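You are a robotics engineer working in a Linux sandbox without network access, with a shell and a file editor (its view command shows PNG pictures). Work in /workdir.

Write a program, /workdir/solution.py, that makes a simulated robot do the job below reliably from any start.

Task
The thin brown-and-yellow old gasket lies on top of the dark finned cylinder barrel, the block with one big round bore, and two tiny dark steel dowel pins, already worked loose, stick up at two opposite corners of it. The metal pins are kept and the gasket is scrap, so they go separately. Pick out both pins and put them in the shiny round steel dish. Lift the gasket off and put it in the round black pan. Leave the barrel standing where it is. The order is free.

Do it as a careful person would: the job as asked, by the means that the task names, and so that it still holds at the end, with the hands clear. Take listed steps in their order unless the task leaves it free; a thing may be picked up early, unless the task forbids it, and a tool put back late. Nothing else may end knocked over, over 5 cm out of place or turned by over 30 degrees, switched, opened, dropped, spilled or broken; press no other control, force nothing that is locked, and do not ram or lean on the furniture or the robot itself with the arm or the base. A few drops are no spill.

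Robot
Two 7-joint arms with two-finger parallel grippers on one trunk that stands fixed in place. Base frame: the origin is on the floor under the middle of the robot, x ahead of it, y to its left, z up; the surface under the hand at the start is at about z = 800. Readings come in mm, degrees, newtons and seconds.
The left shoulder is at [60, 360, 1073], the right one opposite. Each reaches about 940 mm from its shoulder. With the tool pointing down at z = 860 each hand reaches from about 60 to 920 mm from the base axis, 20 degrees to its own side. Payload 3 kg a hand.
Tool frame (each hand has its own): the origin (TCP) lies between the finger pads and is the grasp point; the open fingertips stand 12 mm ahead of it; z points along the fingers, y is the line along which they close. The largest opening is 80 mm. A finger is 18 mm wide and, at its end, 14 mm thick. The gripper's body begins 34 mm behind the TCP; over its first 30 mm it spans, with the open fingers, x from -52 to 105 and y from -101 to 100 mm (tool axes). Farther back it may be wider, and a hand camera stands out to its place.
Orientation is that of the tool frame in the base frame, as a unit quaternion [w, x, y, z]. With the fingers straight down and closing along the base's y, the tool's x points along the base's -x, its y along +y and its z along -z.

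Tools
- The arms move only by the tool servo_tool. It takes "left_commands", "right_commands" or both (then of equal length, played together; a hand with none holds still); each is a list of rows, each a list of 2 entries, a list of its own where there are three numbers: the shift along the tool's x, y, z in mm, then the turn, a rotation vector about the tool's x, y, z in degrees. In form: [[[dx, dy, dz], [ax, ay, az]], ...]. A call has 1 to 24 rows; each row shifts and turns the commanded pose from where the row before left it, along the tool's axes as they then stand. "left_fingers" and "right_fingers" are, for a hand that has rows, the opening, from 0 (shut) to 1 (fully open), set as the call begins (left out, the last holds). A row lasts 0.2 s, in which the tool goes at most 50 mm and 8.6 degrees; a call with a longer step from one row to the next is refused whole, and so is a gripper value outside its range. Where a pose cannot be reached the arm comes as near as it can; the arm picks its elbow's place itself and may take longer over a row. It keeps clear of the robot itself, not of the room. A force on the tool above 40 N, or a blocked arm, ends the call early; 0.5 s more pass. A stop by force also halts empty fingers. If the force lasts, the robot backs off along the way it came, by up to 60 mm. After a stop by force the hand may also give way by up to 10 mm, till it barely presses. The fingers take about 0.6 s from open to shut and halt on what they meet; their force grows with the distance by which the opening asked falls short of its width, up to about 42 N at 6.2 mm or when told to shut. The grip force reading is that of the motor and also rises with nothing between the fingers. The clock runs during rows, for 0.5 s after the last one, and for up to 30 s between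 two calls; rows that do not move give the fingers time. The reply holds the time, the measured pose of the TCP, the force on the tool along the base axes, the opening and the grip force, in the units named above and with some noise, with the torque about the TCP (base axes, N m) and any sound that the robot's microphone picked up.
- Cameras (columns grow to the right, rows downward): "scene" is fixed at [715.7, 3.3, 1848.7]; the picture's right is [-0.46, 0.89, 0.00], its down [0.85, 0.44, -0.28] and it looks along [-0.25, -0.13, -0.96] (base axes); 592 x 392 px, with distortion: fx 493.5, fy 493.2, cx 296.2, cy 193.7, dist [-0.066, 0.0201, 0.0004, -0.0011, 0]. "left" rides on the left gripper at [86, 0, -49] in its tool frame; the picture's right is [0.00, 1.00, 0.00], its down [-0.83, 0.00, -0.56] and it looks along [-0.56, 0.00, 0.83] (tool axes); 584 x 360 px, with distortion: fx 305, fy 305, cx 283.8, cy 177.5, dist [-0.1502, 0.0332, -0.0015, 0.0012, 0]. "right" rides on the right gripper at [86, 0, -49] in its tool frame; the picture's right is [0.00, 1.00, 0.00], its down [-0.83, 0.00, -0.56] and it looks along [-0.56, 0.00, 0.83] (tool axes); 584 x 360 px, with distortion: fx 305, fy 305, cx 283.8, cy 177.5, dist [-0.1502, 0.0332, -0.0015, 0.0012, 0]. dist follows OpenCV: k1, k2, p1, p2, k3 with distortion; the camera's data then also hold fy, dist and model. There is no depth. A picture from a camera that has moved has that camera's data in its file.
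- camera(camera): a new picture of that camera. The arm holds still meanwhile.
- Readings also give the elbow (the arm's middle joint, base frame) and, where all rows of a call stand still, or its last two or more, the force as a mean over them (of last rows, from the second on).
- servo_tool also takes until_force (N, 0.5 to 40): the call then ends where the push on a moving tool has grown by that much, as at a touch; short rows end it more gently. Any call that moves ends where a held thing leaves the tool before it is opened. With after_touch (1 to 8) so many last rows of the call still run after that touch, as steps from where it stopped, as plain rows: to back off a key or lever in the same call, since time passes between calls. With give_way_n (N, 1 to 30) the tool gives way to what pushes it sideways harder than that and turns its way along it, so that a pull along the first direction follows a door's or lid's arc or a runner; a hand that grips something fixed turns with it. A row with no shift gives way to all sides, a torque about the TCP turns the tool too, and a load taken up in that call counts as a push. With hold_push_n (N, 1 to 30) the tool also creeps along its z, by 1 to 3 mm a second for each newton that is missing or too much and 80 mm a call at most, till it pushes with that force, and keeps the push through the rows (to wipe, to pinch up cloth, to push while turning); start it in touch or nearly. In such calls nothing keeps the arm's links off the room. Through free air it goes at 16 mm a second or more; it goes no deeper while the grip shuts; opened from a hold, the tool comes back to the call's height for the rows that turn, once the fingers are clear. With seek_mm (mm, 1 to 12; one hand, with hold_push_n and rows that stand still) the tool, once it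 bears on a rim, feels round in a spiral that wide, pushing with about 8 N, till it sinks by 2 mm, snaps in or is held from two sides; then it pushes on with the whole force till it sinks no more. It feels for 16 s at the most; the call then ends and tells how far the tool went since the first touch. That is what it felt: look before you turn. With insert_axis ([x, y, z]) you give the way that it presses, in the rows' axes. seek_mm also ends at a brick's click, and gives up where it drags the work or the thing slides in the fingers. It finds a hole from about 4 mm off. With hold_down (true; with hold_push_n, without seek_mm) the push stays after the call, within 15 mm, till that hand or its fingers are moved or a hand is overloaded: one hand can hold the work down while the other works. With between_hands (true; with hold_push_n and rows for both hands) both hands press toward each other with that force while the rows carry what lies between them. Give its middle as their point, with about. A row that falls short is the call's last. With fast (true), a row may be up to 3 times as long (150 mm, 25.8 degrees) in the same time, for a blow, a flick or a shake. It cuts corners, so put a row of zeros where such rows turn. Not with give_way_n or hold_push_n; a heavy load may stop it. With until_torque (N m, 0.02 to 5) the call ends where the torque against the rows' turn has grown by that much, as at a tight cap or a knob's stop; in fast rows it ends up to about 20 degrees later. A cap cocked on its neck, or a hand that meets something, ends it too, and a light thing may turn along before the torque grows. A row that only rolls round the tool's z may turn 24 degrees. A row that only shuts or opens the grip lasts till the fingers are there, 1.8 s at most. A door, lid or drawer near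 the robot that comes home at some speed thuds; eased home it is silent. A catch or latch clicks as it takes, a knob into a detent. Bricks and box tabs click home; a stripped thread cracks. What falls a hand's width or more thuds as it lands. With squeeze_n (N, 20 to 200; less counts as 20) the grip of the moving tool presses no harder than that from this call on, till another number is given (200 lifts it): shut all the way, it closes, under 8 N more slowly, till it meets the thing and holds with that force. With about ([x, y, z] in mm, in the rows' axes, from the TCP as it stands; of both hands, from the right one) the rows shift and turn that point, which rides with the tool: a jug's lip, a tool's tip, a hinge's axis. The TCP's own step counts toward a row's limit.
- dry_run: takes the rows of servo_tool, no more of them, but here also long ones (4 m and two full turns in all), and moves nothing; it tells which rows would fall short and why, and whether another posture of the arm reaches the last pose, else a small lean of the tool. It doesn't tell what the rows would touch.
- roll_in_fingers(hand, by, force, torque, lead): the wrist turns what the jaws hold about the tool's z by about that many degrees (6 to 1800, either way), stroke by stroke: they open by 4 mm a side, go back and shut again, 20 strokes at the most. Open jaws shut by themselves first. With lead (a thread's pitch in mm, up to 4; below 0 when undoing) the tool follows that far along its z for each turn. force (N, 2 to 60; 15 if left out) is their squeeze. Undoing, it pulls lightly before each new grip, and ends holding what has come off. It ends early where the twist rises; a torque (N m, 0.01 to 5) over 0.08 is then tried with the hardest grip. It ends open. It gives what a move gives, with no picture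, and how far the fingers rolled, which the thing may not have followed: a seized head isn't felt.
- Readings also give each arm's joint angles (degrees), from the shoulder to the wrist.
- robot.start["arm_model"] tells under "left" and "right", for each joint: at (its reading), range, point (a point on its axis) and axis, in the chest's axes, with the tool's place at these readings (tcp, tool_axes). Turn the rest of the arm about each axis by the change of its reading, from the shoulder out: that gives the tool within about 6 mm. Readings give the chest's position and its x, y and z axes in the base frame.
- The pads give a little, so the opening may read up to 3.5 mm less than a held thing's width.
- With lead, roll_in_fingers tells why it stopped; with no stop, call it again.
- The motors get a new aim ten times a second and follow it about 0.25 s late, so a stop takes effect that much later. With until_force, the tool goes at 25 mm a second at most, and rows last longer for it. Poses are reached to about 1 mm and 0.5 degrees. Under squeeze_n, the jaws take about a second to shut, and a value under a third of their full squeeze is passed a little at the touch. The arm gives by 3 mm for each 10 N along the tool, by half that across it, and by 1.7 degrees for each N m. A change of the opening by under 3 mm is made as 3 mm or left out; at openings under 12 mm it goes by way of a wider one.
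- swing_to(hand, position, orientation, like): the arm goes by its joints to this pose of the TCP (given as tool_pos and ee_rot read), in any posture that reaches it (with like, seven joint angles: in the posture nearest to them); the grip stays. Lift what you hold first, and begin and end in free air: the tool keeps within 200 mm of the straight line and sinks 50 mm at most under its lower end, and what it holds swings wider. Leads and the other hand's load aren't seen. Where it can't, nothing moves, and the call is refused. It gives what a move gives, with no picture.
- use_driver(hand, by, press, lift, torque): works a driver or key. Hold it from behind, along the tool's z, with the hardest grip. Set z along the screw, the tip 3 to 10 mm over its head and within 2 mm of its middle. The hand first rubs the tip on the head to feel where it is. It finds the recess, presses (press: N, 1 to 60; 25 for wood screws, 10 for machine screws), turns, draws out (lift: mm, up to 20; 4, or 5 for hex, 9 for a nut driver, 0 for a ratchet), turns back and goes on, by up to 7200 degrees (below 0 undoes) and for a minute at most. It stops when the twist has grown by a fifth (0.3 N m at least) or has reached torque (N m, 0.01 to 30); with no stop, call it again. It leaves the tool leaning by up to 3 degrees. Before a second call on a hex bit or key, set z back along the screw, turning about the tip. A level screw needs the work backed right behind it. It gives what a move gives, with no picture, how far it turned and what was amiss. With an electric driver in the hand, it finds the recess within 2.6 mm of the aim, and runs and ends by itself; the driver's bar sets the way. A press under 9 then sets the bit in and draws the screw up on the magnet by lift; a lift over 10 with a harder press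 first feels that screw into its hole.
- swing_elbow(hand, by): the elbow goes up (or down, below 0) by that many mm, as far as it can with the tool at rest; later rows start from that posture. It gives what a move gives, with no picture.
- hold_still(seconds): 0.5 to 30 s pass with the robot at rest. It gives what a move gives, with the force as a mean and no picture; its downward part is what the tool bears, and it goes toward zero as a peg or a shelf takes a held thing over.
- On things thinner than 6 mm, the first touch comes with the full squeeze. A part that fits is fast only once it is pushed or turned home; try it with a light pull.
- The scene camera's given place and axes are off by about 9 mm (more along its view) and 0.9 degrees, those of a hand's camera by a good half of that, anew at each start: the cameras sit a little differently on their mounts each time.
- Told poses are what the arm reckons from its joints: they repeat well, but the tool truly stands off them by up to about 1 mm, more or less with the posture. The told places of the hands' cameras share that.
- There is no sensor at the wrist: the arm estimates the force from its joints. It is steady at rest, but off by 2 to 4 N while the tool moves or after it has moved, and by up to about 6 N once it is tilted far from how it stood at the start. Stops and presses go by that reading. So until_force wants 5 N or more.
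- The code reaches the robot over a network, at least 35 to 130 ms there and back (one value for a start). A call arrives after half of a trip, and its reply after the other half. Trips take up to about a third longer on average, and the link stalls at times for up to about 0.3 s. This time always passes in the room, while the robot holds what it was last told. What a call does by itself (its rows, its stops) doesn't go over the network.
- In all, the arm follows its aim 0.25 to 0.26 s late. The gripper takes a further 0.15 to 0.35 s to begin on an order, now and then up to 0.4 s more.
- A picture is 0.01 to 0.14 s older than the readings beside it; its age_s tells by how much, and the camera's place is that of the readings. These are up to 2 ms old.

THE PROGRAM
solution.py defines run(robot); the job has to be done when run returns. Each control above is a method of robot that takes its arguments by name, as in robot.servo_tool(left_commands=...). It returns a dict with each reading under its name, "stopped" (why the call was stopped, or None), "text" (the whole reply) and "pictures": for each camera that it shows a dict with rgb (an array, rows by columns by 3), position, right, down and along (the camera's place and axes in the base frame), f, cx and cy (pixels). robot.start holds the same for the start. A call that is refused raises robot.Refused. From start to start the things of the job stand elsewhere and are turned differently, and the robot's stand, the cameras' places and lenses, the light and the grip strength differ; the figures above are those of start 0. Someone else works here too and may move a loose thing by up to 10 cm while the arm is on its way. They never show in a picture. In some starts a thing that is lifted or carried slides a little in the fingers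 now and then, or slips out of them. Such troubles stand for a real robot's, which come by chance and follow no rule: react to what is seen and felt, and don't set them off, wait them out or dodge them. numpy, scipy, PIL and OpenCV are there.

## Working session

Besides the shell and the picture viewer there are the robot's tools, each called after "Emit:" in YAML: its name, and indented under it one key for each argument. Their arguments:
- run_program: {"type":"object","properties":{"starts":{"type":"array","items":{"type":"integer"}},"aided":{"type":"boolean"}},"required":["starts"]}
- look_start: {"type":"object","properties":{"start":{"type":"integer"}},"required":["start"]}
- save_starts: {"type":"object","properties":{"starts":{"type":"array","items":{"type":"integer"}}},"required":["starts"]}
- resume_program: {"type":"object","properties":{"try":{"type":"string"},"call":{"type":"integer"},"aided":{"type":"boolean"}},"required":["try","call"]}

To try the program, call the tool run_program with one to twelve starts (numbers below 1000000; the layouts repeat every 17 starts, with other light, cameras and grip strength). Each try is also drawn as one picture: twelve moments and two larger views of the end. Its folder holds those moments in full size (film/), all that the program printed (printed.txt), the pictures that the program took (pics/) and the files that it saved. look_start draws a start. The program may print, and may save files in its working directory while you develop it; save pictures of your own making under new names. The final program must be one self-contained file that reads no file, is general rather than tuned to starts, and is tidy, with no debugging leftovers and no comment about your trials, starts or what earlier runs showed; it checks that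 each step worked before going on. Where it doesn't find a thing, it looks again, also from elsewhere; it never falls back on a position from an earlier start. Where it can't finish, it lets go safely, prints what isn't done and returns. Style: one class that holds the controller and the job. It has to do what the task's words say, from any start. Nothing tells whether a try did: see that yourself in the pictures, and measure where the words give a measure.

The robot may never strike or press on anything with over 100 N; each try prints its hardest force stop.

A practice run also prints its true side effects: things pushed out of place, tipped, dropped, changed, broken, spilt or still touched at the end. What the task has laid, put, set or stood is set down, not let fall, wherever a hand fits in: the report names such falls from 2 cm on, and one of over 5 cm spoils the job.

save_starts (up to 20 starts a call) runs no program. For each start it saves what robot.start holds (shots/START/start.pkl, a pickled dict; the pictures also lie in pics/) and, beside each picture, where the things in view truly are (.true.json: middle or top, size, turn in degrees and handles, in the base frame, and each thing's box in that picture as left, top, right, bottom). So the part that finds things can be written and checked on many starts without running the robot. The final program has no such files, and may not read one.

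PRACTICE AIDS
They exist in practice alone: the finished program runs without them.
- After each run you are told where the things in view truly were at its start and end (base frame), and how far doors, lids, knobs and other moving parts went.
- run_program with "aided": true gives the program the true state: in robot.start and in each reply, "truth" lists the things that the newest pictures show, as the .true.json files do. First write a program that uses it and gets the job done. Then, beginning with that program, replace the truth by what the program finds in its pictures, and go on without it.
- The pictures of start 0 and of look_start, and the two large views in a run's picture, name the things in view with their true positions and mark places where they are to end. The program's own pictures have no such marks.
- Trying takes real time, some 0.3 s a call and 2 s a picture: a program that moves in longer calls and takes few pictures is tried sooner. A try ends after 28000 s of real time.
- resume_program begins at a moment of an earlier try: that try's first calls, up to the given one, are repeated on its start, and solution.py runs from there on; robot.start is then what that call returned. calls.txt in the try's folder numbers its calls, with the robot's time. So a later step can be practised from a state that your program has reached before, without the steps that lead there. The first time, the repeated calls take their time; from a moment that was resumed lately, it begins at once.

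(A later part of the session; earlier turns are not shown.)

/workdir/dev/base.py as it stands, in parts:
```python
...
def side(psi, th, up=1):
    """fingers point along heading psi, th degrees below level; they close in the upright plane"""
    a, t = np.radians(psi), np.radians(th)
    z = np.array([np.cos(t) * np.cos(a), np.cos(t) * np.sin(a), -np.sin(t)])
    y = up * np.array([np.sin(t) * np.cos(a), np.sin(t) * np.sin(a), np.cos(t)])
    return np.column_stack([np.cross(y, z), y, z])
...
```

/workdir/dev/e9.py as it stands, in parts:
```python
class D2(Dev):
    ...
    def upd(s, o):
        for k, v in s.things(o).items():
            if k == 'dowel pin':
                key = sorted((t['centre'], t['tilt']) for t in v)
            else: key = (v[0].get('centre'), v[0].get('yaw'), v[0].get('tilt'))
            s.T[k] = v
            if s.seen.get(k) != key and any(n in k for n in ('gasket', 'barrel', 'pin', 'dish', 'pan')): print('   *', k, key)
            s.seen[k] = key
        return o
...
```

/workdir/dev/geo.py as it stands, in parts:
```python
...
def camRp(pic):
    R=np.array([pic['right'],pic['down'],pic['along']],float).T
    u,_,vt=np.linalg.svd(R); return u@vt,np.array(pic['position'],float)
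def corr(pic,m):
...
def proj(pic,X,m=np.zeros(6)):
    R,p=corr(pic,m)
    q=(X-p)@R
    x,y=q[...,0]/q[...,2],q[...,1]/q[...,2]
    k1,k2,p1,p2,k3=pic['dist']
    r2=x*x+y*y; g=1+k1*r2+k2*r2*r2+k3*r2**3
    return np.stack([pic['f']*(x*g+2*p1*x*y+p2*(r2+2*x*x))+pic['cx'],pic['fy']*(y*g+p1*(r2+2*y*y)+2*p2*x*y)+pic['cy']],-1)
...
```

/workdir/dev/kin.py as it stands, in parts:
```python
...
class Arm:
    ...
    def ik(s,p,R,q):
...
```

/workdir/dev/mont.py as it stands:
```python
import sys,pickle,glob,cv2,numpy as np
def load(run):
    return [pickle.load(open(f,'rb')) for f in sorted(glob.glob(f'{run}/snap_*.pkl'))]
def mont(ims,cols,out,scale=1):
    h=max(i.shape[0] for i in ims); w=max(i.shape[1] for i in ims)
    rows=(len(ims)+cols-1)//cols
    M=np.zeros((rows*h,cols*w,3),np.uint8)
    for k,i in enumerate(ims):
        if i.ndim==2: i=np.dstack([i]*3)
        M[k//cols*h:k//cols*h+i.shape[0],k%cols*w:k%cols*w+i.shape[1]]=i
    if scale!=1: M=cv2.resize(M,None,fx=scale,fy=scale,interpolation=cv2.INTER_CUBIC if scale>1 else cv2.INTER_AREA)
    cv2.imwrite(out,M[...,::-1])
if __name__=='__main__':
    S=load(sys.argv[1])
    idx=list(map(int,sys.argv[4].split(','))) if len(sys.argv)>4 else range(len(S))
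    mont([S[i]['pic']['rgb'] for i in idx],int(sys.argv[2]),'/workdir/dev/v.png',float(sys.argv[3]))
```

View /workdir/dev/v.png

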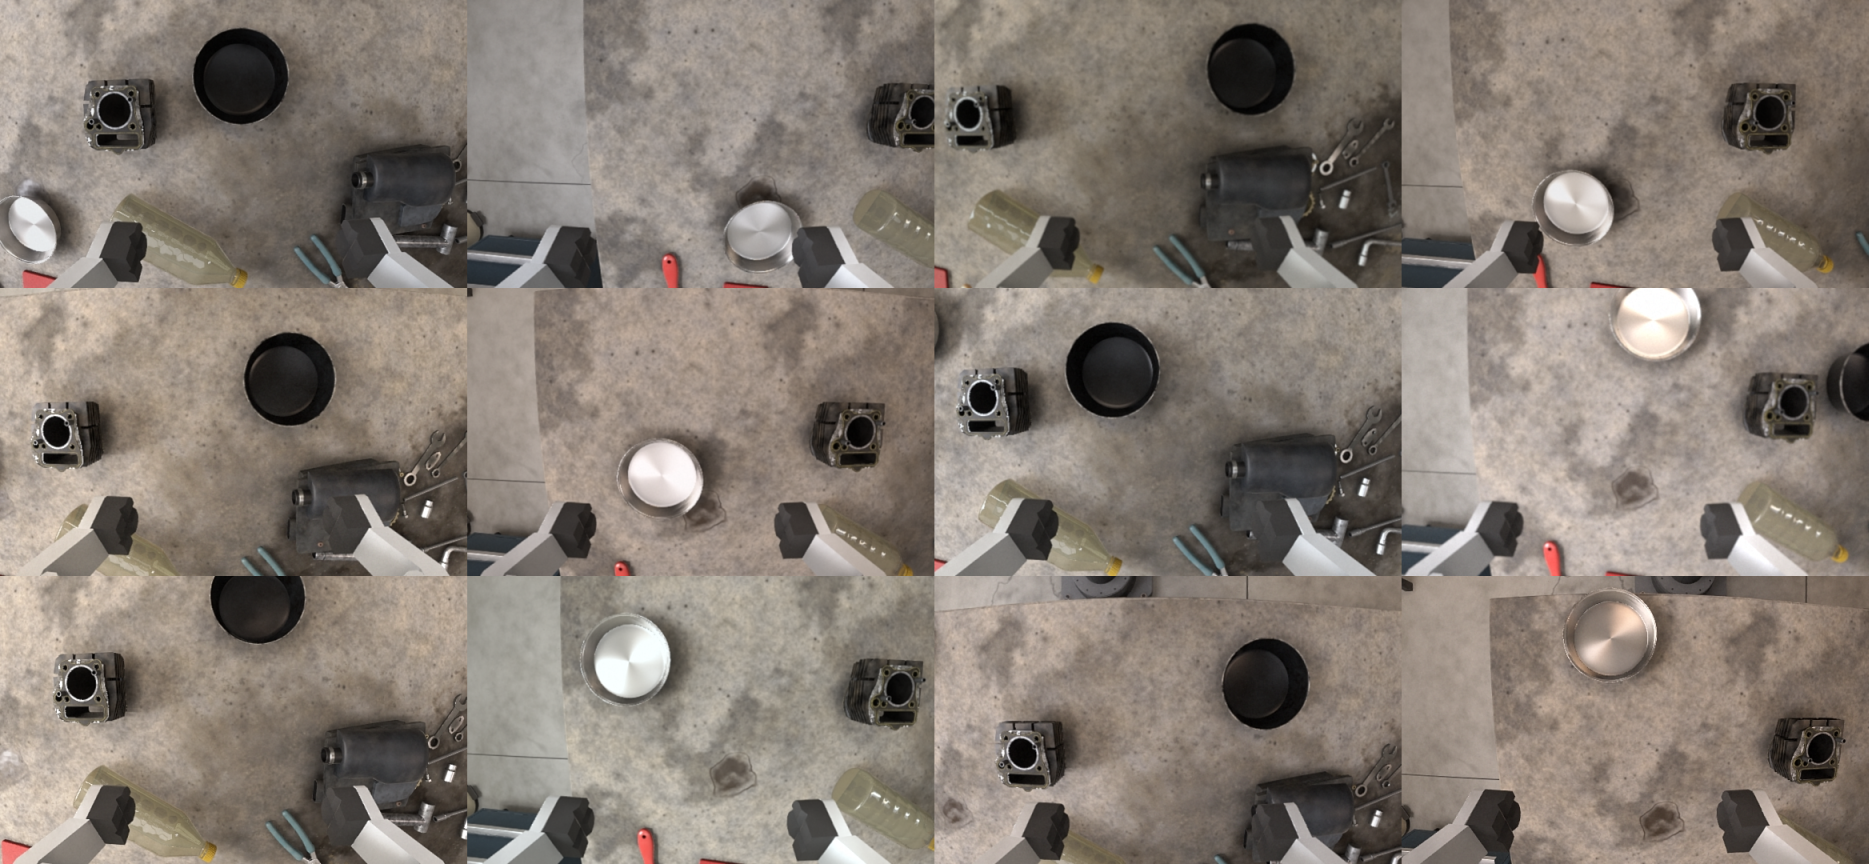

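```bash
cd /workdir; cat > dev/k2.py <<'E'
from kin import *
L=Arm('left'); rng=np.random.default_rng(0)
def sols(p,R,n=7):
    out=[]
    for k in range(n):
        q0=np.radians([rng.uniform(-60,60),rng.uniform(-50,50),rng.uniform(-60,60),130,rng.uniform(-140,140),rng.uniform(0,120),rng.uniform(-180,90)])
        q,m,e=L.ik(np.array(p,float),R,q0)
        if m>0: out.append((int(m),np.degrees(q).round().astype(int).tolist(),e.round().astype(int).tolist()))
    return sorted(out,reverse=True)[:1]
for up in (1,-1):
  for p in [(420,74,893),(470,124,893),(570,-76,893),(620,25,893)]:
    for psi in (0,-30):
        print(up,p,psi,sols(p,side(psi,30,up)))
  for p in [(395,318,883),(444,283,883),(524,442,883),(595,124,883)]:
    for psi in (30,0,-40):
        print(up,'lay',p,psi,sols(p,side(psi,54,up)))
E
cd dev; python3 k2.py
```

```text
1 (420, 74, 893) 0 [(24, [139, 73, -65, 142, 134, 2, -125], [-128, 99, 1129])]
1 (420, 74, 893) -30 [(1, [-33, -82, 108, 155, 163, 38, -166], [-162, 121, 1094])]
1 (470, 124, 893) 0 [(23, [93, 8, -56, 151, -129, 37, 73], [123, 268, 1380])]
1 (470, 124, 893) -30 []
1 (570, -76, 893) 0 [(60, [59, 30, -14, 113, -103, 35, 49], [195, 177, 1307])]
1 (570, -76, 893) -30 [(15, [-5, 39, 47, 116, -148, 34, 40], [307, 322, 1284])]
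1 (620, 25, 893) 0 [(43, [38, 26, -4, 118, -120, 33, 55], [231, 234, 1321])]
1 (620, 25, 893) -30 [(9, [105, 73, -73, 122, 154, 38, -180], [56, 41, 1141])]
1 lay (395, 318, 883) 30 [(15, [-63, -33, 105, 159, 130, -4, -142], [42, 154, 1326])]
1 lay (395, 318, 883) 0 [(8, [49, -18, -55, 165, -142, 15, 41], [78, 443, 1388])]
1 lay (395, 318, 883) -40 [(13, [74, -35, -102, 160, -133, 0, -32], [83, 571, 1321])]
1 lay (444, 283, 883) 30 [(21, [101, 29, -61, 149, 123, -11, -138], [95, 161, 1330])]
1 lay (444, 283, 883) 0 [(15, [14, -2, -8, 153, -148, 8, 64], [129, 354, 1392])]
1 lay (444, 283, 883) -40 [(8, [-66, -62, 88, 165, 120, 68, -196], [21, 74, 1226])]
1 lay (524, 442, 883) 30 [(31, [-1, 7, -14, 143, -122, 9, 45], [178, 383, 1377])]
1 lay (524, 442, 883) 0 [(29, [-98, 38, 72, 145, -125, 17, -8], [106, 583, 1307])]
1 lay (524, 442, 883) -40 [(26, [74, -57, -108, 147, -72, 18, -107], [56, 650, 1223])]
1 lay (595, 124, 883) 30 [(49, [-17, 28, 47, 125, -84, 48, 31], [266, 358, 1326])]
1 lay (595, 124, 883) 0 [(46, [-6, 22, 27, 127, -98, 19, 19], [248, 343, 1340])]
1 lay (595, 124, 883) -40 [(47, [-47, 47, 61, 127, -104, 15, -36], [290, 500, 1258])]
-1 (420, 74, 893) 0 [(24, [139, 73, -65, 141, 134, 2, 55], [-127, 98, 1130])]
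-1 (420, 74, 893) -30 []
-1 (470, 124, 893) 0 [(22, [36, 4, 1, 151, -129, 42, -112], [144, 297, 1382])]
-1 (470, 124, 893) -30 []
-1 (570, -76, 893) 0 [(60, [59, 30, -15, 113, -102, 35, -130], [194, 175, 1307])]
-1 (570, -76, 893) -30 [(12, [112, 75, -71, 113, 152, 25, 9], [14, 41, 1128])]
-1 (620, 25, 893) 0 [(43, [39, 26, -5, 118, -120, 33, -124], [230, 232, 1321])]
-1 (620, 25, 893) -30 [(8, [102, 65, -69, 121, 155, 35, -9], [75, 52, 1180])]
-1 lay (395, 318, 883) 30 [(6, [-18, -15, 24, 168, -105, 15, -132], [64, 326, 1398])]
-1 lay (395, 318, 883) 0 [(9, [46, -16, -51, 165, -144, 14, -136], [80, 433, 1391])]
-1 lay (395, 318, 883) -40 [(14, [77, -32, -100, 157, -149, -3, -189], [99, 553, 1333])]
-1 lay (444, 283, 883) 30 [(21, [-76, -37, 89, 149, -123, -11, -93], [93, 158, 1328])]
-1 lay (444, 283, 883) 0 [(17, [-62, -35, 96, 157, 135, 15, 1], [45, 154, 1326])]
-1 lay (444, 283, 883) -40 [(19, [94, -31, -106, 149, -145, -1, -185], [153, 537, 1331])]
-1 lay (524, 442, 883) 30 [(31, [5, 7, -21, 143, -123, 8, -133], [179, 378, 1376])]
-1 lay (524, 442, 883) 0 [(31, [43, 11, -46, 143, 131, 10, -38], [186, 323, 1372])]
-1 lay (524, 442, 883) -40 [(27, [8, 6, -20, 146, 83, 30, -37], [171, 374, 1380])]
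-1 lay (595, 124, 883) 30 [(49, [-18, 28, 48, 125, -84, 49, -149], [268, 362, 1325])]
-1 lay (595, 124, 883) 0 [(46, [-10, 22, 31, 128, -99, 20, -162], [250, 350, 1338])]
-1 lay (595, 124, 883) -40 [(46, [76, 29, -48, 128, 106, 23, -11], [170, 181, 1323])]
```

```bash
cd /workdir; python3 - <<'E'
import sys; sys.path.insert(0,'dev')
from mont import *; from geo import *
ims=[]
def crop(s,c,w=30,k=3.5):
    u,v=proj(s['pic'],np.array(c,float))
    if not(w<u<584-w and w<v<360-w): return
    im=cv2.getRectSubPix(s['pic']['rgb'],(2*w,2*w),(float(u),float(v)))
    im=cv2.resize(im,None,fx=k,fy=k,interpolation=cv2.INTER_CUBIC); cv2.putText(im,s['tag'],(2,12),0,.45,(255,255,0),1); ims.append(im)
def pins(s):
    t=s['truth']; t=t.get('things',t) if isinstance(t,dict) else t
    return [u for u in t if u['name']=='dowel pin']
for r in ('011_start8','011_start14'):
    S=load('runs/'+r)
    for s in S:
        if s['tag'] in('lost',) :
            for p in pins(s):
                if p['centre'][2]<880: crop(s,p['centre'])
ims=ims[:18]
for r in ('011_start5','011_start13'):
    S=load('runs/'+r)
    for s in S[2:7]:
        for p in pins(s): crop(s,p['centre'])
mont(ims[:36],9,'dev/v.png',1)
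E
```

```text
(no output)
```

View /workdir/dev/v.png

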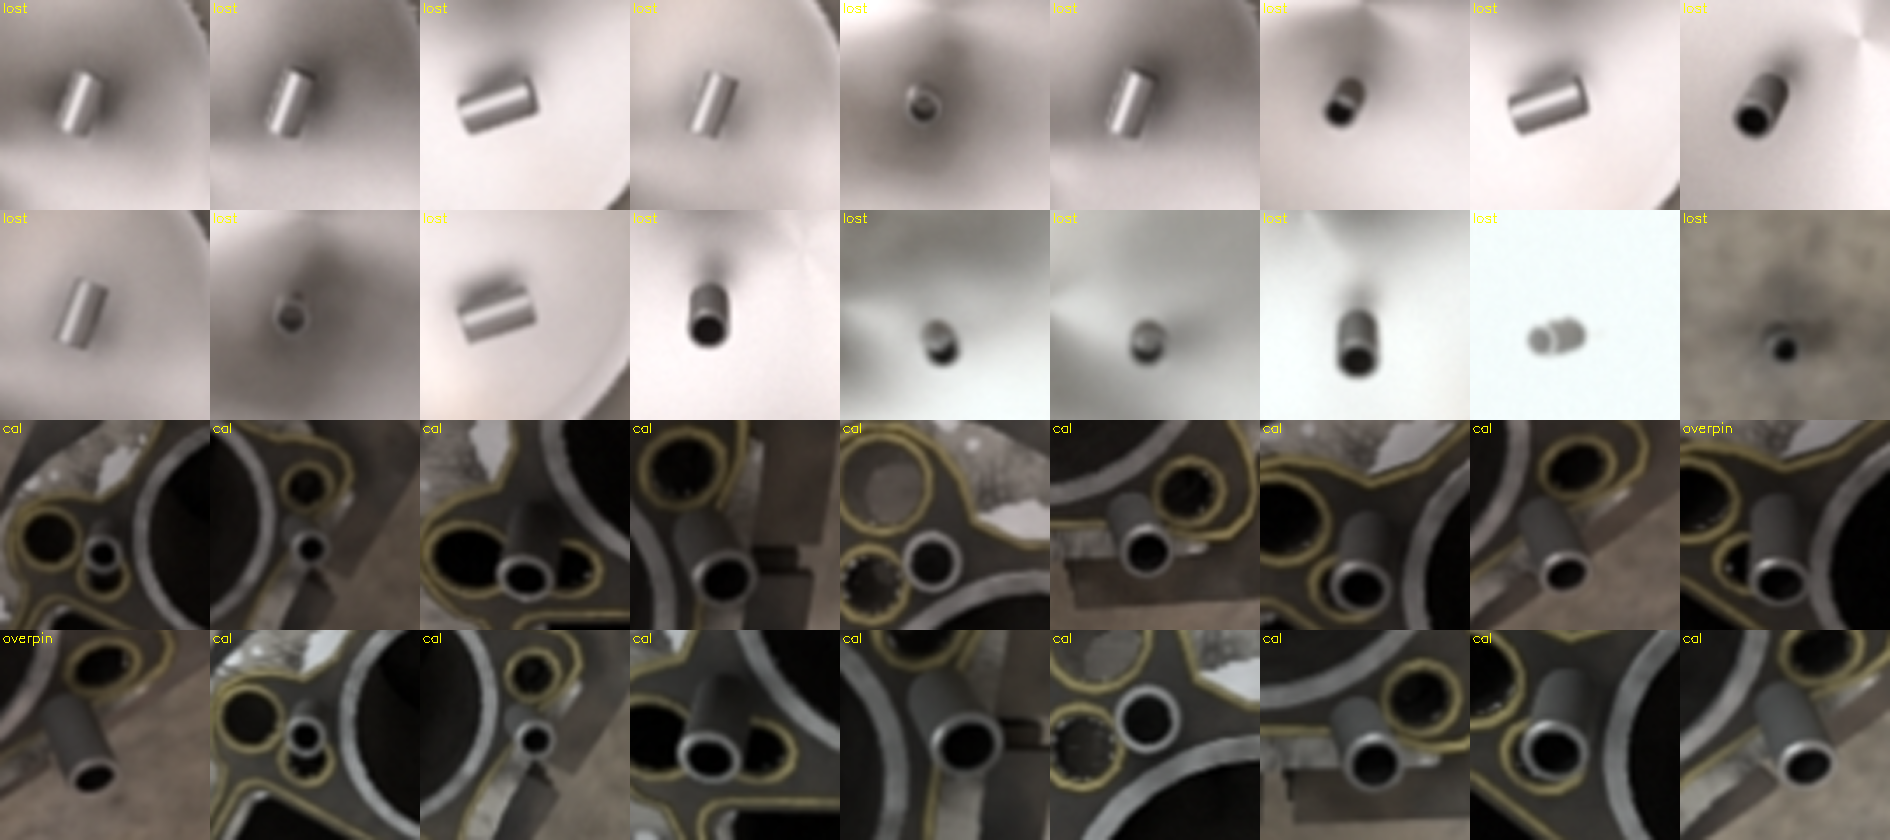

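```bash
cd /workdir; cat > dev/gm.py <<'E'
import numpy as np,cv2
F=np.load('/workdir/dev/fused.npy')
O=np.array([(-49.5,-22),(-48,-15),(-45,-10),(-43.8,0),(-43.8,11),(-45,20.5),(-48,26),(-49.3,32.5),(-48,36.5),(-44.5,39.5),(-39,39.2),(-33,37.5),(-24,36.7),(-13,36.5),(-4,38),(5,41.3),(11.5,43.5),(23,44.3),(35.5,44.3),(41.8,38.5),(42,23),(44,15),(48,12),(49.8,9),(49.8,4.5),(48,0.5),(44,-2.5),(42,-11),(42,-26.5),(36.5,-33.7),(26,-33.8),(19.5,-35.5),(18,-38.7),(14,-42),(10,-44),(4,-44),(-1,-41),(-4,-36),(-6,-30),(-13,-26.5),(-24,-26),(-33,-27),(-39,-29),(-44.5,-29),(-48,-26)])-(-14.6,5.4)
f=cv2.GaussianBlur(F.astype(np.float32),(0,0),3)
Y=(f[...,0]+f[...,1])/2-f[...,2]
def px(P): return np.c_[(P[:,1]+5.4+60)/.08,(P[:,0]-14.6+60)/.08]
def samp(I,P):
    q=px(P.reshape(-1,2)).astype(np.float32); return cv2.remap(I,q[:,0][None],q[:,1][None],cv2.INTER_LINEAR).reshape(P.shape[:-1])
def dense(V,step):
    V=np.r_[V,V[:1]]; s=np.r_[0,np.cumsum(np.linalg.norm(np.diff(V,axis=0),axis=1))]; t=np.arange(0,s[-1],step)
    return np.c_[np.interp(t,s,V[:,0]),np.interp(t,s,V[:,1])]
def snap(V,I,r=1.6):
    P=dense(V,1.); T=np.roll(P,-1,0)-np.roll(P,1,0); N=np.c_[T[:,1],-T[:,0]]; N/=np.linalg.norm(N,axis=1)[:,None]
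    o=np.arange(-r,r+.01,.05); pr=samp(I,P[:,None]+o[None,:,None]*N[:,None])
    from scipy.ndimage import median_filter
    return P+median_filter(o[pr.argmax(1)],3,mode='wrap')[:,None]*N
Q=snap(O,Y)
V=cv2.approxPolyDP(Q.astype(np.float32)[:,None],.38,True)[:,0]
print(len(V),[tuple(np.round(v,1).tolist()) for v in V.astype(float)])
Tn=np.array([(32.9,-31),(34.4,-34.5),(37.9,-36),(49.9,-36),(53.4,-34.5),(54.9,-31),(54.9,31),(53.4,34.3),(49.9,35.8),(37.9,35.8),(34.4,34.3),(32.9,31)])
W=cv2.approxPolyDP(snap(Tn,Y,.9).astype(np.float32)[:,None],.38,True)[:,0]
print([tuple(np.round(v,1).tolist()) for v in W.astype(float)])
a=np.linspace(0,2*np.pi,40,endpoint=False)
im=F.copy()
for c,r,I in (((0,0),26.35,cv2.GaussianBlur(f.mean(2),(0,0),8)),((24,26.5),5.2,Y),((24,-26.5),5.2,Y),((-24,26.5),5.2,Y),((-24,-26.5),5.2,Y),((22.1,-41),7,Y)):
    P=snap(np.array(c)+r*np.c_[np.cos(a),np.sin(a)],I,1.)
    s=np.linalg.lstsq(np.c_[2*P,np.ones(len(P))],(P**2).sum(1),rcond=None)[0]; print(s[:2].round(2),np.sqrt(s[2]+s[0]**2+s[1]**2).round(2))
    cv2.polylines(im,[px(P).astype(np.int32)],True,(255,0,0),2)
for P in (V,W): cv2.polylines(im,[px(P).astype(np.int32)],True,(255,0,0),2)
cv2.imwrite('/workdir/dev/v.png',cv2.resize(im,None,fx=.55,fy=.55,interpolation=cv2.INTER_AREA)[...,::-1])
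E
python3 dev/gm.py
```

```text
59 [(-33.0, -31.7), (-35.0, -27.4), (-34.8, -23.3), (-33.2, -18.4), (-30.9, -15.2), (-29.4, -6.4), (-29.3, 6.5), (-30.2, 14.5), (-33.5, 20.7), (-34.5, 26.6), (-33.7, 30.4), (-31.0, 33.3), (-29.2, 33.9), (-25.2, 34.0), (-21.5, 32.5), (-20.8, 31.1), (-19.9, 30.9), (-16.4, 33.2), (-15.4, 33.1), (-14.5, 31.6), (1.5, 31.2), (10.4, 32.2), (27.4, 38.1), (37.4, 39.1), (49.4, 39.0), (54.1, 34.0), (55.5, 31.4), (56.1, 28.4), (56.3, 17.3), (55.3, 16.0), (55.6, 15.1), (57.1, 14.4), (58.5, 9.6), (62.6, 6.7), (64.1, 4.0), (64.4, -0.9), (62.6, -4.4), (59.0, -7.7), (56.9, -14.3), (55.6, -15.0), (55.3, -27.2), (55.8, -31.9), (50.8, -39.0), (40.8, -39.1), (34.1, -41.0), (32.2, -44.4), (28.3, -47.6), (24.7, -49.2), (21.7, -48.0), (18.8, -49.0), (13.0, -45.6), (10.3, -41.3), (8.4, -35.7), (1.6, -31.8), (-9.5, -31.4), (-18.4, -32.3), (-24.0, -34.5), (-26.1, -34.7), (-30.0, -34.2)]
[(38.3, -36.1), (51.3, -35.8), (53.3, -35.0), (54.8, -33.4), (55.7, -31.4), (54.8, -3.2), (54.8, 11.8), (55.8, 17.8), (55.8, 28.8), (53.7, 34.8), (51.7, 35.9), (43.6, 36.2), (36.6, 35.5), (34.0, 33.9), (33.0, 31.1), (33.2, -32.0), (34.5, -34.7)]
[-0.07 -0.04] 26.5
[23.92 26.48] 5.19
[ 23.87 -26.49] 5.18
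[-23.95  26.68] 5.34
[-24.25 -26.41] 5.25
[ 21.88 -41.14] 6.94
```

View /workdir/dev/v.png

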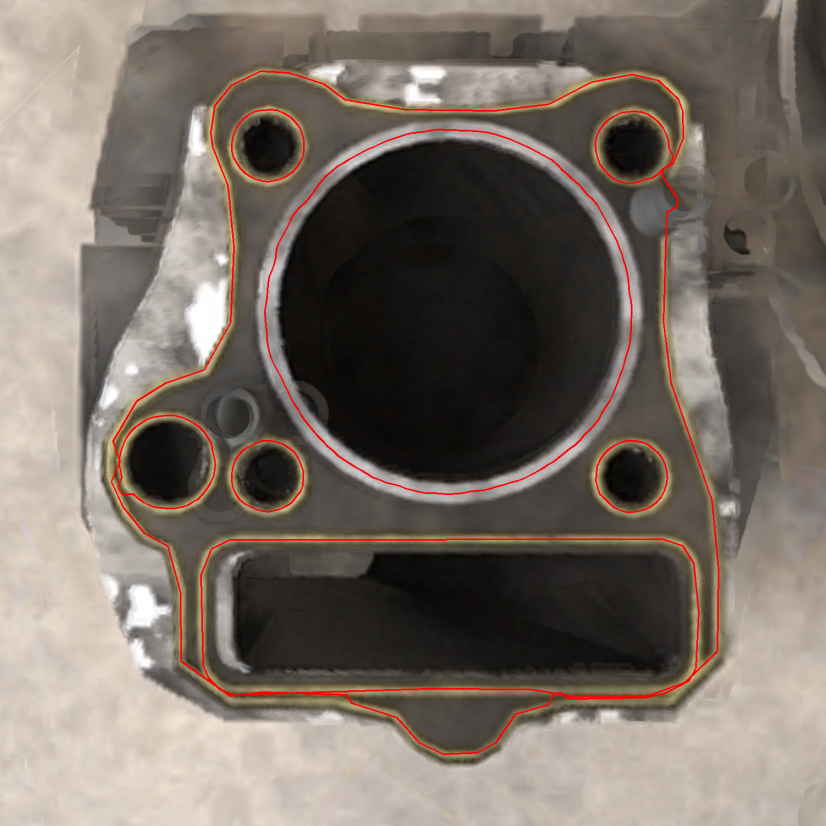

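```bash
mkdir -p /workdir/src; cd /workdir; cat > src/a_head.py <<'E'
"""Takes two dowel pins and a gasket off a cylinder barrel: pins to the steel dish, gasket to the black pan.

Lengths are in mm and angles in degrees, in the base frame unless said otherwise. The gasket's own
frame has its origin in the middle of the bore and its first axis toward the chain tunnel; a pose of
the gasket is (x, y, z of its upper face, turn).
"""
import cv2
import numpy as np
from scipy.ndimage import gaussian_filter1d, maximum_filter
from scipy.optimize import least_squares
from scipy.signal import fftconvolve
from scipy.spatial.transform import Rotation

TABLE = 800.0
BARREL_HEIGHT = 88.0
BARREL_BOX = ((-45.5, -56.0), (59.5, 52.0))
PIN_RADIUS, PIN_LENGTH = 4.0, 14.0
# Radius of the rim, its height, radius of the floor, its height.
VESSELS = {"dish": (74.5, 41.0, 63.0, 14.0), "pan": (74.5, 53.0, 60.0, 4.0)}

# The gasket's silver ring and its yellow beads: round ones as (u, v, radius), the others as lines.
RING_RADIUS = 26.4
ROUND_BEADS = ((24, 26.5, 5.2), (24, -26.5, 5.2), (-24, 26.5, 5.2), (-24, -26.5, 5.2), (22, -41.1, 7))
LINE_BEADS = (
    ((13, -45.6), (10.3, -41.3), (8.4, -35.7), (1.6, -31.8), (-9.5, -31.4), (-18.4, -32.3), (-25, -34.7),
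     (-30, -34.2), (-33, -31.7), (-35, -27.4), (-34.8, -23.3), (-33.2, -18.4), (-30.9, -15.2), (-29.4, -6.4),
     (-29.3, 6.5), (-30.2, 14.5), (-33.5, 20.7), (-34.5, 26.6), (-33.7, 30.4), (-30.5, 33.6), (-25.2, 34),
     (-14.5, 31.6), (1.5, 31.2), (10.4, 32.2), (27.4, 38.1), (37.4, 39.1), (49.4, 39)),
    ((57.3, 14.4), (58.5, 9.6), (62.6, 6.7), (64.1, 4), (64.4, -0.9), (62.6, -4.4), (59, -7.7), (57.2, -13)),
    ((50, -36), (38.3, -36.1), (34.5, -34.7), (33.1, -32), (33, 31.1), (34, 33.9), (36.6, 35.6), (50, 36)),
)
GASKET_MIDDLE, GASKET_RADIUS = np.array([11.5, -1.5]), 57.0

CAMERA_AT = np.array([86.0, 0.0, -49.0])
CAMERA_ALONG = np.array([-0.5623, 0.0, 0.8269])
FINGER_TIP = 12.7
UP = np.array([0.0, 0.0, 1.0])
E
cat > src/c_vision.py <<'E'

    # ------------------------------------------------------------------ pictures

    @staticmethod
    def prepare(picture, camera):
        """Adds a picture's grey and yellow channels and its camera's nominal axes."""
        rgb = picture["rgb"].astype(np.float32)
        left, _, right = np.linalg.svd(np.array([picture["right"], picture["down"], picture["along"]]).T)
        balanced = rgb * (rgb.mean() / rgb.mean((0, 1)))
        return dict(picture, camera=camera, axes=left @ right, grey=rgb.mean(2),
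                    yellow=balanced[..., :2].mean(2) - balanced[..., 2])

    def camera_pose(self, picture, mount=None):
        mount = self.mount[picture["camera"]] if mount is None else mount
        axes = picture["axes"]
        return picture["position"] + axes @ mount[:3], axes @ Rotation.from_rotvec(mount[3:], degrees=True).as_matrix()

    def project(self, picture, points):
        """The pixels of points, and which of them the picture shows clear of the fingers."""
        origin, axes = self.camera_pose(picture)
        local = (points - origin) @ axes
        depth = np.maximum(local[..., 2], 1.0)
        x, y = local[..., 0] / depth, local[..., 1] / depth
        k1, k2, p1, p2, k3 = picture["dist"]
        r2 = np.minimum(x * x + y * y, 4.0)
        gain = 1 + r2 * (k1 + r2 * (k2 + r2 * k3))
        column = picture["f"] * (x * gain + 2 * p1 * x * y + p2 * (r2 + 2 * x * x)) + picture["cx"]
        row = picture["fy"] * (y * gain + p1 * (r2 + 2 * y * y) + 2 * p2 * x * y) + picture["cy"]
        rows, columns = picture["grey"].shape
        shown = (r2 < 2.5) & (column > 1) & (column < columns - 2) & (row > 1) & (row < rows - 2)
        if picture["camera"] != "scene":
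            shown &= y < 0.29
        return column.astype(np.float32), row.astype(np.float32), shown

    def sample(self, picture, channel, points):
        """A channel's values at a two-dimensional array of points, and which of them are shown."""
        column, row, shown = self.project(picture, points)
        return cv2.remap(picture[channel], column, row, cv2.INTER_LINEAR, borderMode=cv2.BORDER_REPLICATE), shown

    @staticmethod
    def grid(middle, z, half, step):
        """A level square of points; rows run along x and columns along y."""
        offsets = np.arange(-half, half + step / 2, step)
        x, y = np.meshgrid(middle[0] + offsets, middle[1] + offsets, indexing="ij")
        return np.stack([x, y, np.full_like(x, z)], -1)

    @staticmethod
    def edge_field(grey, shown, blur=1.0, floor=0.02):
        """Each pixel's edge as a complex number: twice its direction, and up to 1 for its clearness."""
        smooth = np.log(cv2.GaussianBlur(grey, (0, 0), blur) + 15)
        along_x, along_y = np.gradient(smooth)
        return (along_x + 1j * along_y) ** 2 / (along_x ** 2 + along_y ** 2 + floor ** 2) * shown

    @staticmethod
    def peaks(score, spacing, least, count):
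        """The indices of the highest local maxima, the best first."""
        found = np.argwhere((score == maximum_filter(score, spacing)) & (score > least))
        return sorted(map(tuple, found), key=lambda index: -score[index])[:count]

    def circles(self, picture, middle, z, half, radius, step, count):
        """The middles of the likeliest level circles of that radius at the height z."""
        points = self.grid(middle, z, half + radius, step)
        grey, shown = self.sample(picture, "grey", points)
        offsets = self.grid((0, 0), 0, step * np.ceil(radius / step + 4), step)
        offsets = offsets[..., 0] + 1j * offsets[..., 1]
        ring = np.exp(-0.5 * ((np.abs(offsets) - radius) / (1.3 * step)) ** 2)
        ring /= ring.sum()
        support = fftconvolve(self.edge_field(grey, shown), ring * np.exp(-2j * np.angle(offsets)), "same").real
        seen = fftconvolve(shown.astype(float), ring, "same")
        return [points[index] for index in self.peaks(support / np.maximum(seen, 0.7), 9, 0.15, count)]

    # ------------------------------------------------------------------ finding the gasket

    @staticmethod
    def gasket_marks():
        """Points along the ring and the beads, their normals, and which of them are the ring's."""
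        points, normals = [], []
        for u, v, radius in ((0, 0, RING_RADIUS),) + ROUND_BEADS:
            angles = np.linspace(0, 2 * np.pi, int(2.5 * radius), endpoint=False)
            normals.append(np.column_stack([np.cos(angles), np.sin(angles)]))
            points.append((u, v) + radius * normals[-1])
        for line in LINE_BEADS:
            for start, end in zip(np.array(line[:-1]), np.array(line[1:])):
                length = np.linalg.norm(end - start)
                count = max(1, round(length / 2.5))
                points.append(start + np.outer((np.arange(count) + 0.5) / count, end - start))
                normals.append(np.tile([end[1] - start[1], start[0] - end[0]], (count, 1)) / length)
        return np.vstack(points), np.vstack(normals), np.arange(sum(map(len, points))) < len(points[0])

    @staticmethod
    def from_gasket(pose, uv):
        uv = np.asarray(uv, float)
        cos, sin = np.cos(np.radians(pose[3])), np.sin(np.radians(pose[3]))
        u, v = uv[..., 0], uv[..., 1]
        return np.stack([pose[0] + cos * u - sin * v, pose[1] + sin * u + cos * v, pose[2] + 0 * u], -1)

    @staticmethod
    def to_gasket(pose, points):
        cos, sin = np.cos(np.radians(pose[3])), np.sin(np.radians(pose[3]))
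        return (np.asarray(points)[..., :2] - pose[:2]) @ np.array([[cos, -sin], [sin, cos]])

    def trace_gasket(self, picture, pose, reach):
        """Seeks each mark across its line. Gives the marks found, their rays and their offsets."""
        offsets = np.arange(-reach - 3, reach + 3.01, 0.1)
        across = self.from_gasket(pose, self.marks[:, None] + offsets[:, None] * self.normals[:, None])
        yellow, shown = self.sample(picture, "yellow", across)
        grey, _ = self.sample(picture, "grey", across)
        ridges = np.where(self.on_ring[:, None], -gaussian_filter1d(grey, 11, order=2) * 11 ** 2,
                          -gaussian_filter1d(yellow, 6, order=2) * 6 ** 2)[:, 30:-30]
        best, strength = ridges.argmax(1), ridges.max(1)
        usual = np.where(self.on_ring, np.median(strength[self.on_ring]), np.median(strength[~self.on_ring]))
        found = np.flatnonzero(shown.all(1) & (best > 0) & (best < ridges.shape[1] - 1) & (strength > 0.4 * usual))
        origin, axes = self.camera_pose(picture)
        return found, (across[found, best[found] + 30] - origin) @ axes, offsets[best[found] + 30]

    def misfit(self, picture, trace, pose, mount=None):
        """How far the traced rays pass beside the marks of a gasket at this pose."""
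        found, rays, _ = trace
        origin, axes = self.camera_pose(picture, mount)
        rays = rays @ axes.T
        hits = origin + rays * ((pose[2] - origin[2]) / rays[:, 2:])
        return ((self.to_gasket(pose, hits) - self.marks[found]) * self.normals[found]).sum(1)

    def fit_gasket(self, picture, pose):
        """Refines a rough pose at its height. Gives it, the share of marks that fit, and their trace."""
        x, y, z, turn = pose
        for reach in (2.5, 1.5, 1.5):
            trace = self.trace_gasket(picture, np.array([x, y, z, turn]), reach)
            if len(trace[0]) < 40:
                return pose, 0.0, trace
            fit = least_squares(lambda p: self.misfit(picture, trace, np.array([p[0], p[1], z, p[2]])),
                                [x, y, turn], loss="cauchy", f_scale=0.4)
            x, y, turn = fit.x
        return np.array([x, y, z, (turn + 180) % 360 - 180]), np.sum(np.abs(fit.fun) < 0.6) / len(self.marks), trace

    def find_gasket(self, picture, middle, z, half):
        """The gasket lying level at the height z as (pose, share, trace), or None."""
        best = None
        shifts = self.grid((0, 0), 0, 2, 1.0).reshape(-1, 1, 3)
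        turns = np.arange(-180, 180, 2.0)
        beads = np.array([self.from_gasket((0, 0, 0, turn), self.marks[~self.on_ring]) for turn in turns])
        ridges = dict(picture, yellow=np.clip(picture["yellow"] - cv2.GaussianBlur(picture["yellow"], (0, 0), 3), -4, 4))
        for centre in self.circles(picture, middle, z, half, RING_RADIUS, 1.0 if half < 200 else 1.5, 4):
            scores = np.array([np.mean(np.prod(self.sample(ridges, "yellow", centre + shift + beads), 0), 1)
                               for shift in shifts])
            shift, turn = np.unravel_index(scores.argmax(), scores.shape)
            fit = self.fit_gasket(picture, np.append(centre + shifts[shift, 0], turns[turn]))
            if fit[1] > 0.45 and (best is None or fit[1] > best[1]):
                best = fit
            if fit[1] > 0.65:
                break
        return best

    def calibrate(self, pictures, fits):
        """Corrects one camera's mount by its several views of the gasket, and gives the gasket's pose."""
        camera, pose = pictures[0]["camera"], fits[0][0]
        traces = [fit[2] for fit in fits]
        for _ in range(2):
            def errors(p):
                misfits = [self.misfit(picture, trace, p[:4], p[4:]) for picture, trace in zip(pictures, traces)]
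                return np.concatenate(misfits + [p[4:] * np.repeat([0.15, 1.0], 3) / 4])
            fit = least_squares(errors, np.append(pose, self.mount[camera]), loss="soft_l1", f_scale=0.3)
            pose, self.mount[camera] = fit.x[:4], fit.x[4:]
            traces = [self.trace_gasket(picture, pose, 1.5) for picture in pictures]
        return pose, min(np.sum(np.abs(trace[2]) < 0.8) / len(self.marks) for trace in traces)
E
cat > dev/vt.py <<'E'
import sys,glob,time,pickle,os; sys.path.insert(0,'/workdir/dev')
from mont import load,mont
src=open('/workdir/src/a_head.py').read()+'''
class Job:
    def __init__(self):
        self.mount={c:np.zeros(6) for c in ('left','right','scene')}
        self.marks,self.normals,self.on_ring=self.gasket_marks()
        self.table=TABLE
'''+''.join(open(f).read() for f in sorted(glob.glob('/workdir/src/c_*.py')))
exec(compile(src,'src','exec'))
def things(s,name):
    t=s['truth']; t=t.get('things',t) if isinstance(t,dict) else t
    return [u for u in t if name in u['name']]
def gtruth(s):
    t=things(s,'gasket')
    if not t: return None
    t=t[0]; a=t['yaw']+90
    p=Job.from_gasket([*t['centre'],a],[-14.6,5.4]); return np.r_[p[:2],t['foot_top_z'][1],a]
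RUNS=sorted(glob.glob('/workdir/runs/011_*'))+['/workdir/runs/010_start%d'%k for k in (1,7,15)]
np.set_printoptions(precision=1,suppress=True,linewidth=200)
E
cat > dev/v1.py <<'E'
from vt import *
for r in RUNS:
    S=load(r); J=Job(); out=[]
    t0=time.time()
    for s in S[:2]:
        f=J.find_gasket(J.prepare(s['pic'],s['cam']),(600,0),889,400)
        out.append('none' if f is None else '%.2f %s'%(f[1],(f[0]-gtruth(S[2]))[[0,1,3]]))
    t1=time.time()
    for cam in ('right','left'):
        C=[s for s in S if s['tag']=='cal' and s['cam']==cam]; g=gtruth(C[0])
        P=[J.prepare(s['pic'],cam) for s in C]; F=[J.find_gasket(p,g,889,30) for p in P]
        out.append(' '.join('--' if f is None else '%.2f'%f[1] for f in F))
        pose,q=J.calibrate([p for p,f in zip(P,F) if f],[f for f in F if f])
        out.append('%s %.2f'%(pose-g,q))
    print(r[-7:],' | '.join(out),'%.1f %.1f'%(t1-t0,time.time()-t1))
E
cd dev; python3 v1.py
```

```text
start10 none | 0.51 [-5.9  0.9 -2.7] | 0.72 0.80 0.94 0.86 | [-1.   1.1  0.6  1. ] 0.85 | 0.63 0.67 -- -- | [-3.6 -3.7  1.4  0.5] 0.93 0.6 1.0Traceback (most recent call last):
  File "/workdir/dev/v1.py", line 13, in <module>
    pose,q=J.calibrate([p for p,f in zip(P,F) if f],[f for f in F if f])
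           ~~~~~~~~~~~^^^^^^^^^^^^^^^^^^^^^^^^^^^^^^^^^^^^^^^^^^^^^^^^^^
  File "src", line 199, in calibrate
IndexError: list index out of range
```

```bash
cd /workdir/dev; cat > v2.py <<'E'
from vt import *
ims=[]
for r,idx in (('011_start10',None),('011_start11',None)):
    S=load('/workdir/runs/'+r); J=Job()
    C=[S[0],S[1]]+[s for s in S if s['tag']=='cal' and s['cam']=='left']; g=gtruth(C[2])
    for s in C:
        p=J.prepare(s['pic'],s['cam'])
        pts=J.grid(g,889,75,.5)
        a,sh=J.sample(p,'grey',pts); b,_=J.sample(p,'yellow',pts)
        ims.append(np.vstack([np.clip(a*1.5,0,255),np.clip(b*5+100,0,255)]).astype(np.uint8))
        print([(c-g[:3])[:2].round(1).tolist() for c in J.circles(p,g,889,30,26.4,1.,4)])
mont(ims,6,'/workdir/dev/v.png',.9)
E
python3 v2.py
```

```text
[[8.6, -7.4], [17.6, 11.6], [-5.4, 5.6], [-46.4, -6.4]]
[[-3.4, 1.6], [2.6, 13.6], [26.6, -25.4], [-15.4, -55.4]]
[[5.6, -3.4], [14.6, -12.4], [-7.4, 8.6], [56.6, -11.4]]
[[5.6, -2.4], [-10.4, 2.6], [-20.4, 4.6], [53.6, 4.6]]
[[2.6, -4.4], [12.6, 10.6], [-8.4, 7.6], [-19.4, 11.6]]
[[4.6, -0.4], [-9.4, -8.4], [14.6, 13.6], [56.6, 8.6]]
[[-2.4, -13.4], [-12.4, 1.6], [-15.4, -3.4], [-31.4, 31.6]]
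[[4.6, 1.6], [-10.4, -6.4], [-8.4, 19.6], [-9.4, 6.6]]
[[-3.4, 3.6], [-13.4, 18.6], [-26.4, 20.6], [8.6, 20.6]]
[[-3.4, 3.6], [-13.4, 18.6], [-17.4, 3.6], [-24.4, 20.6]]
[[-4.4, 3.6], [9.6, 15.6], [7.6, 23.6], [-14.4, -54.4]]
[[-6.4, 2.6], [50.6, 17.6], [56.6, 16.6], [9.6, -11.4]]
```

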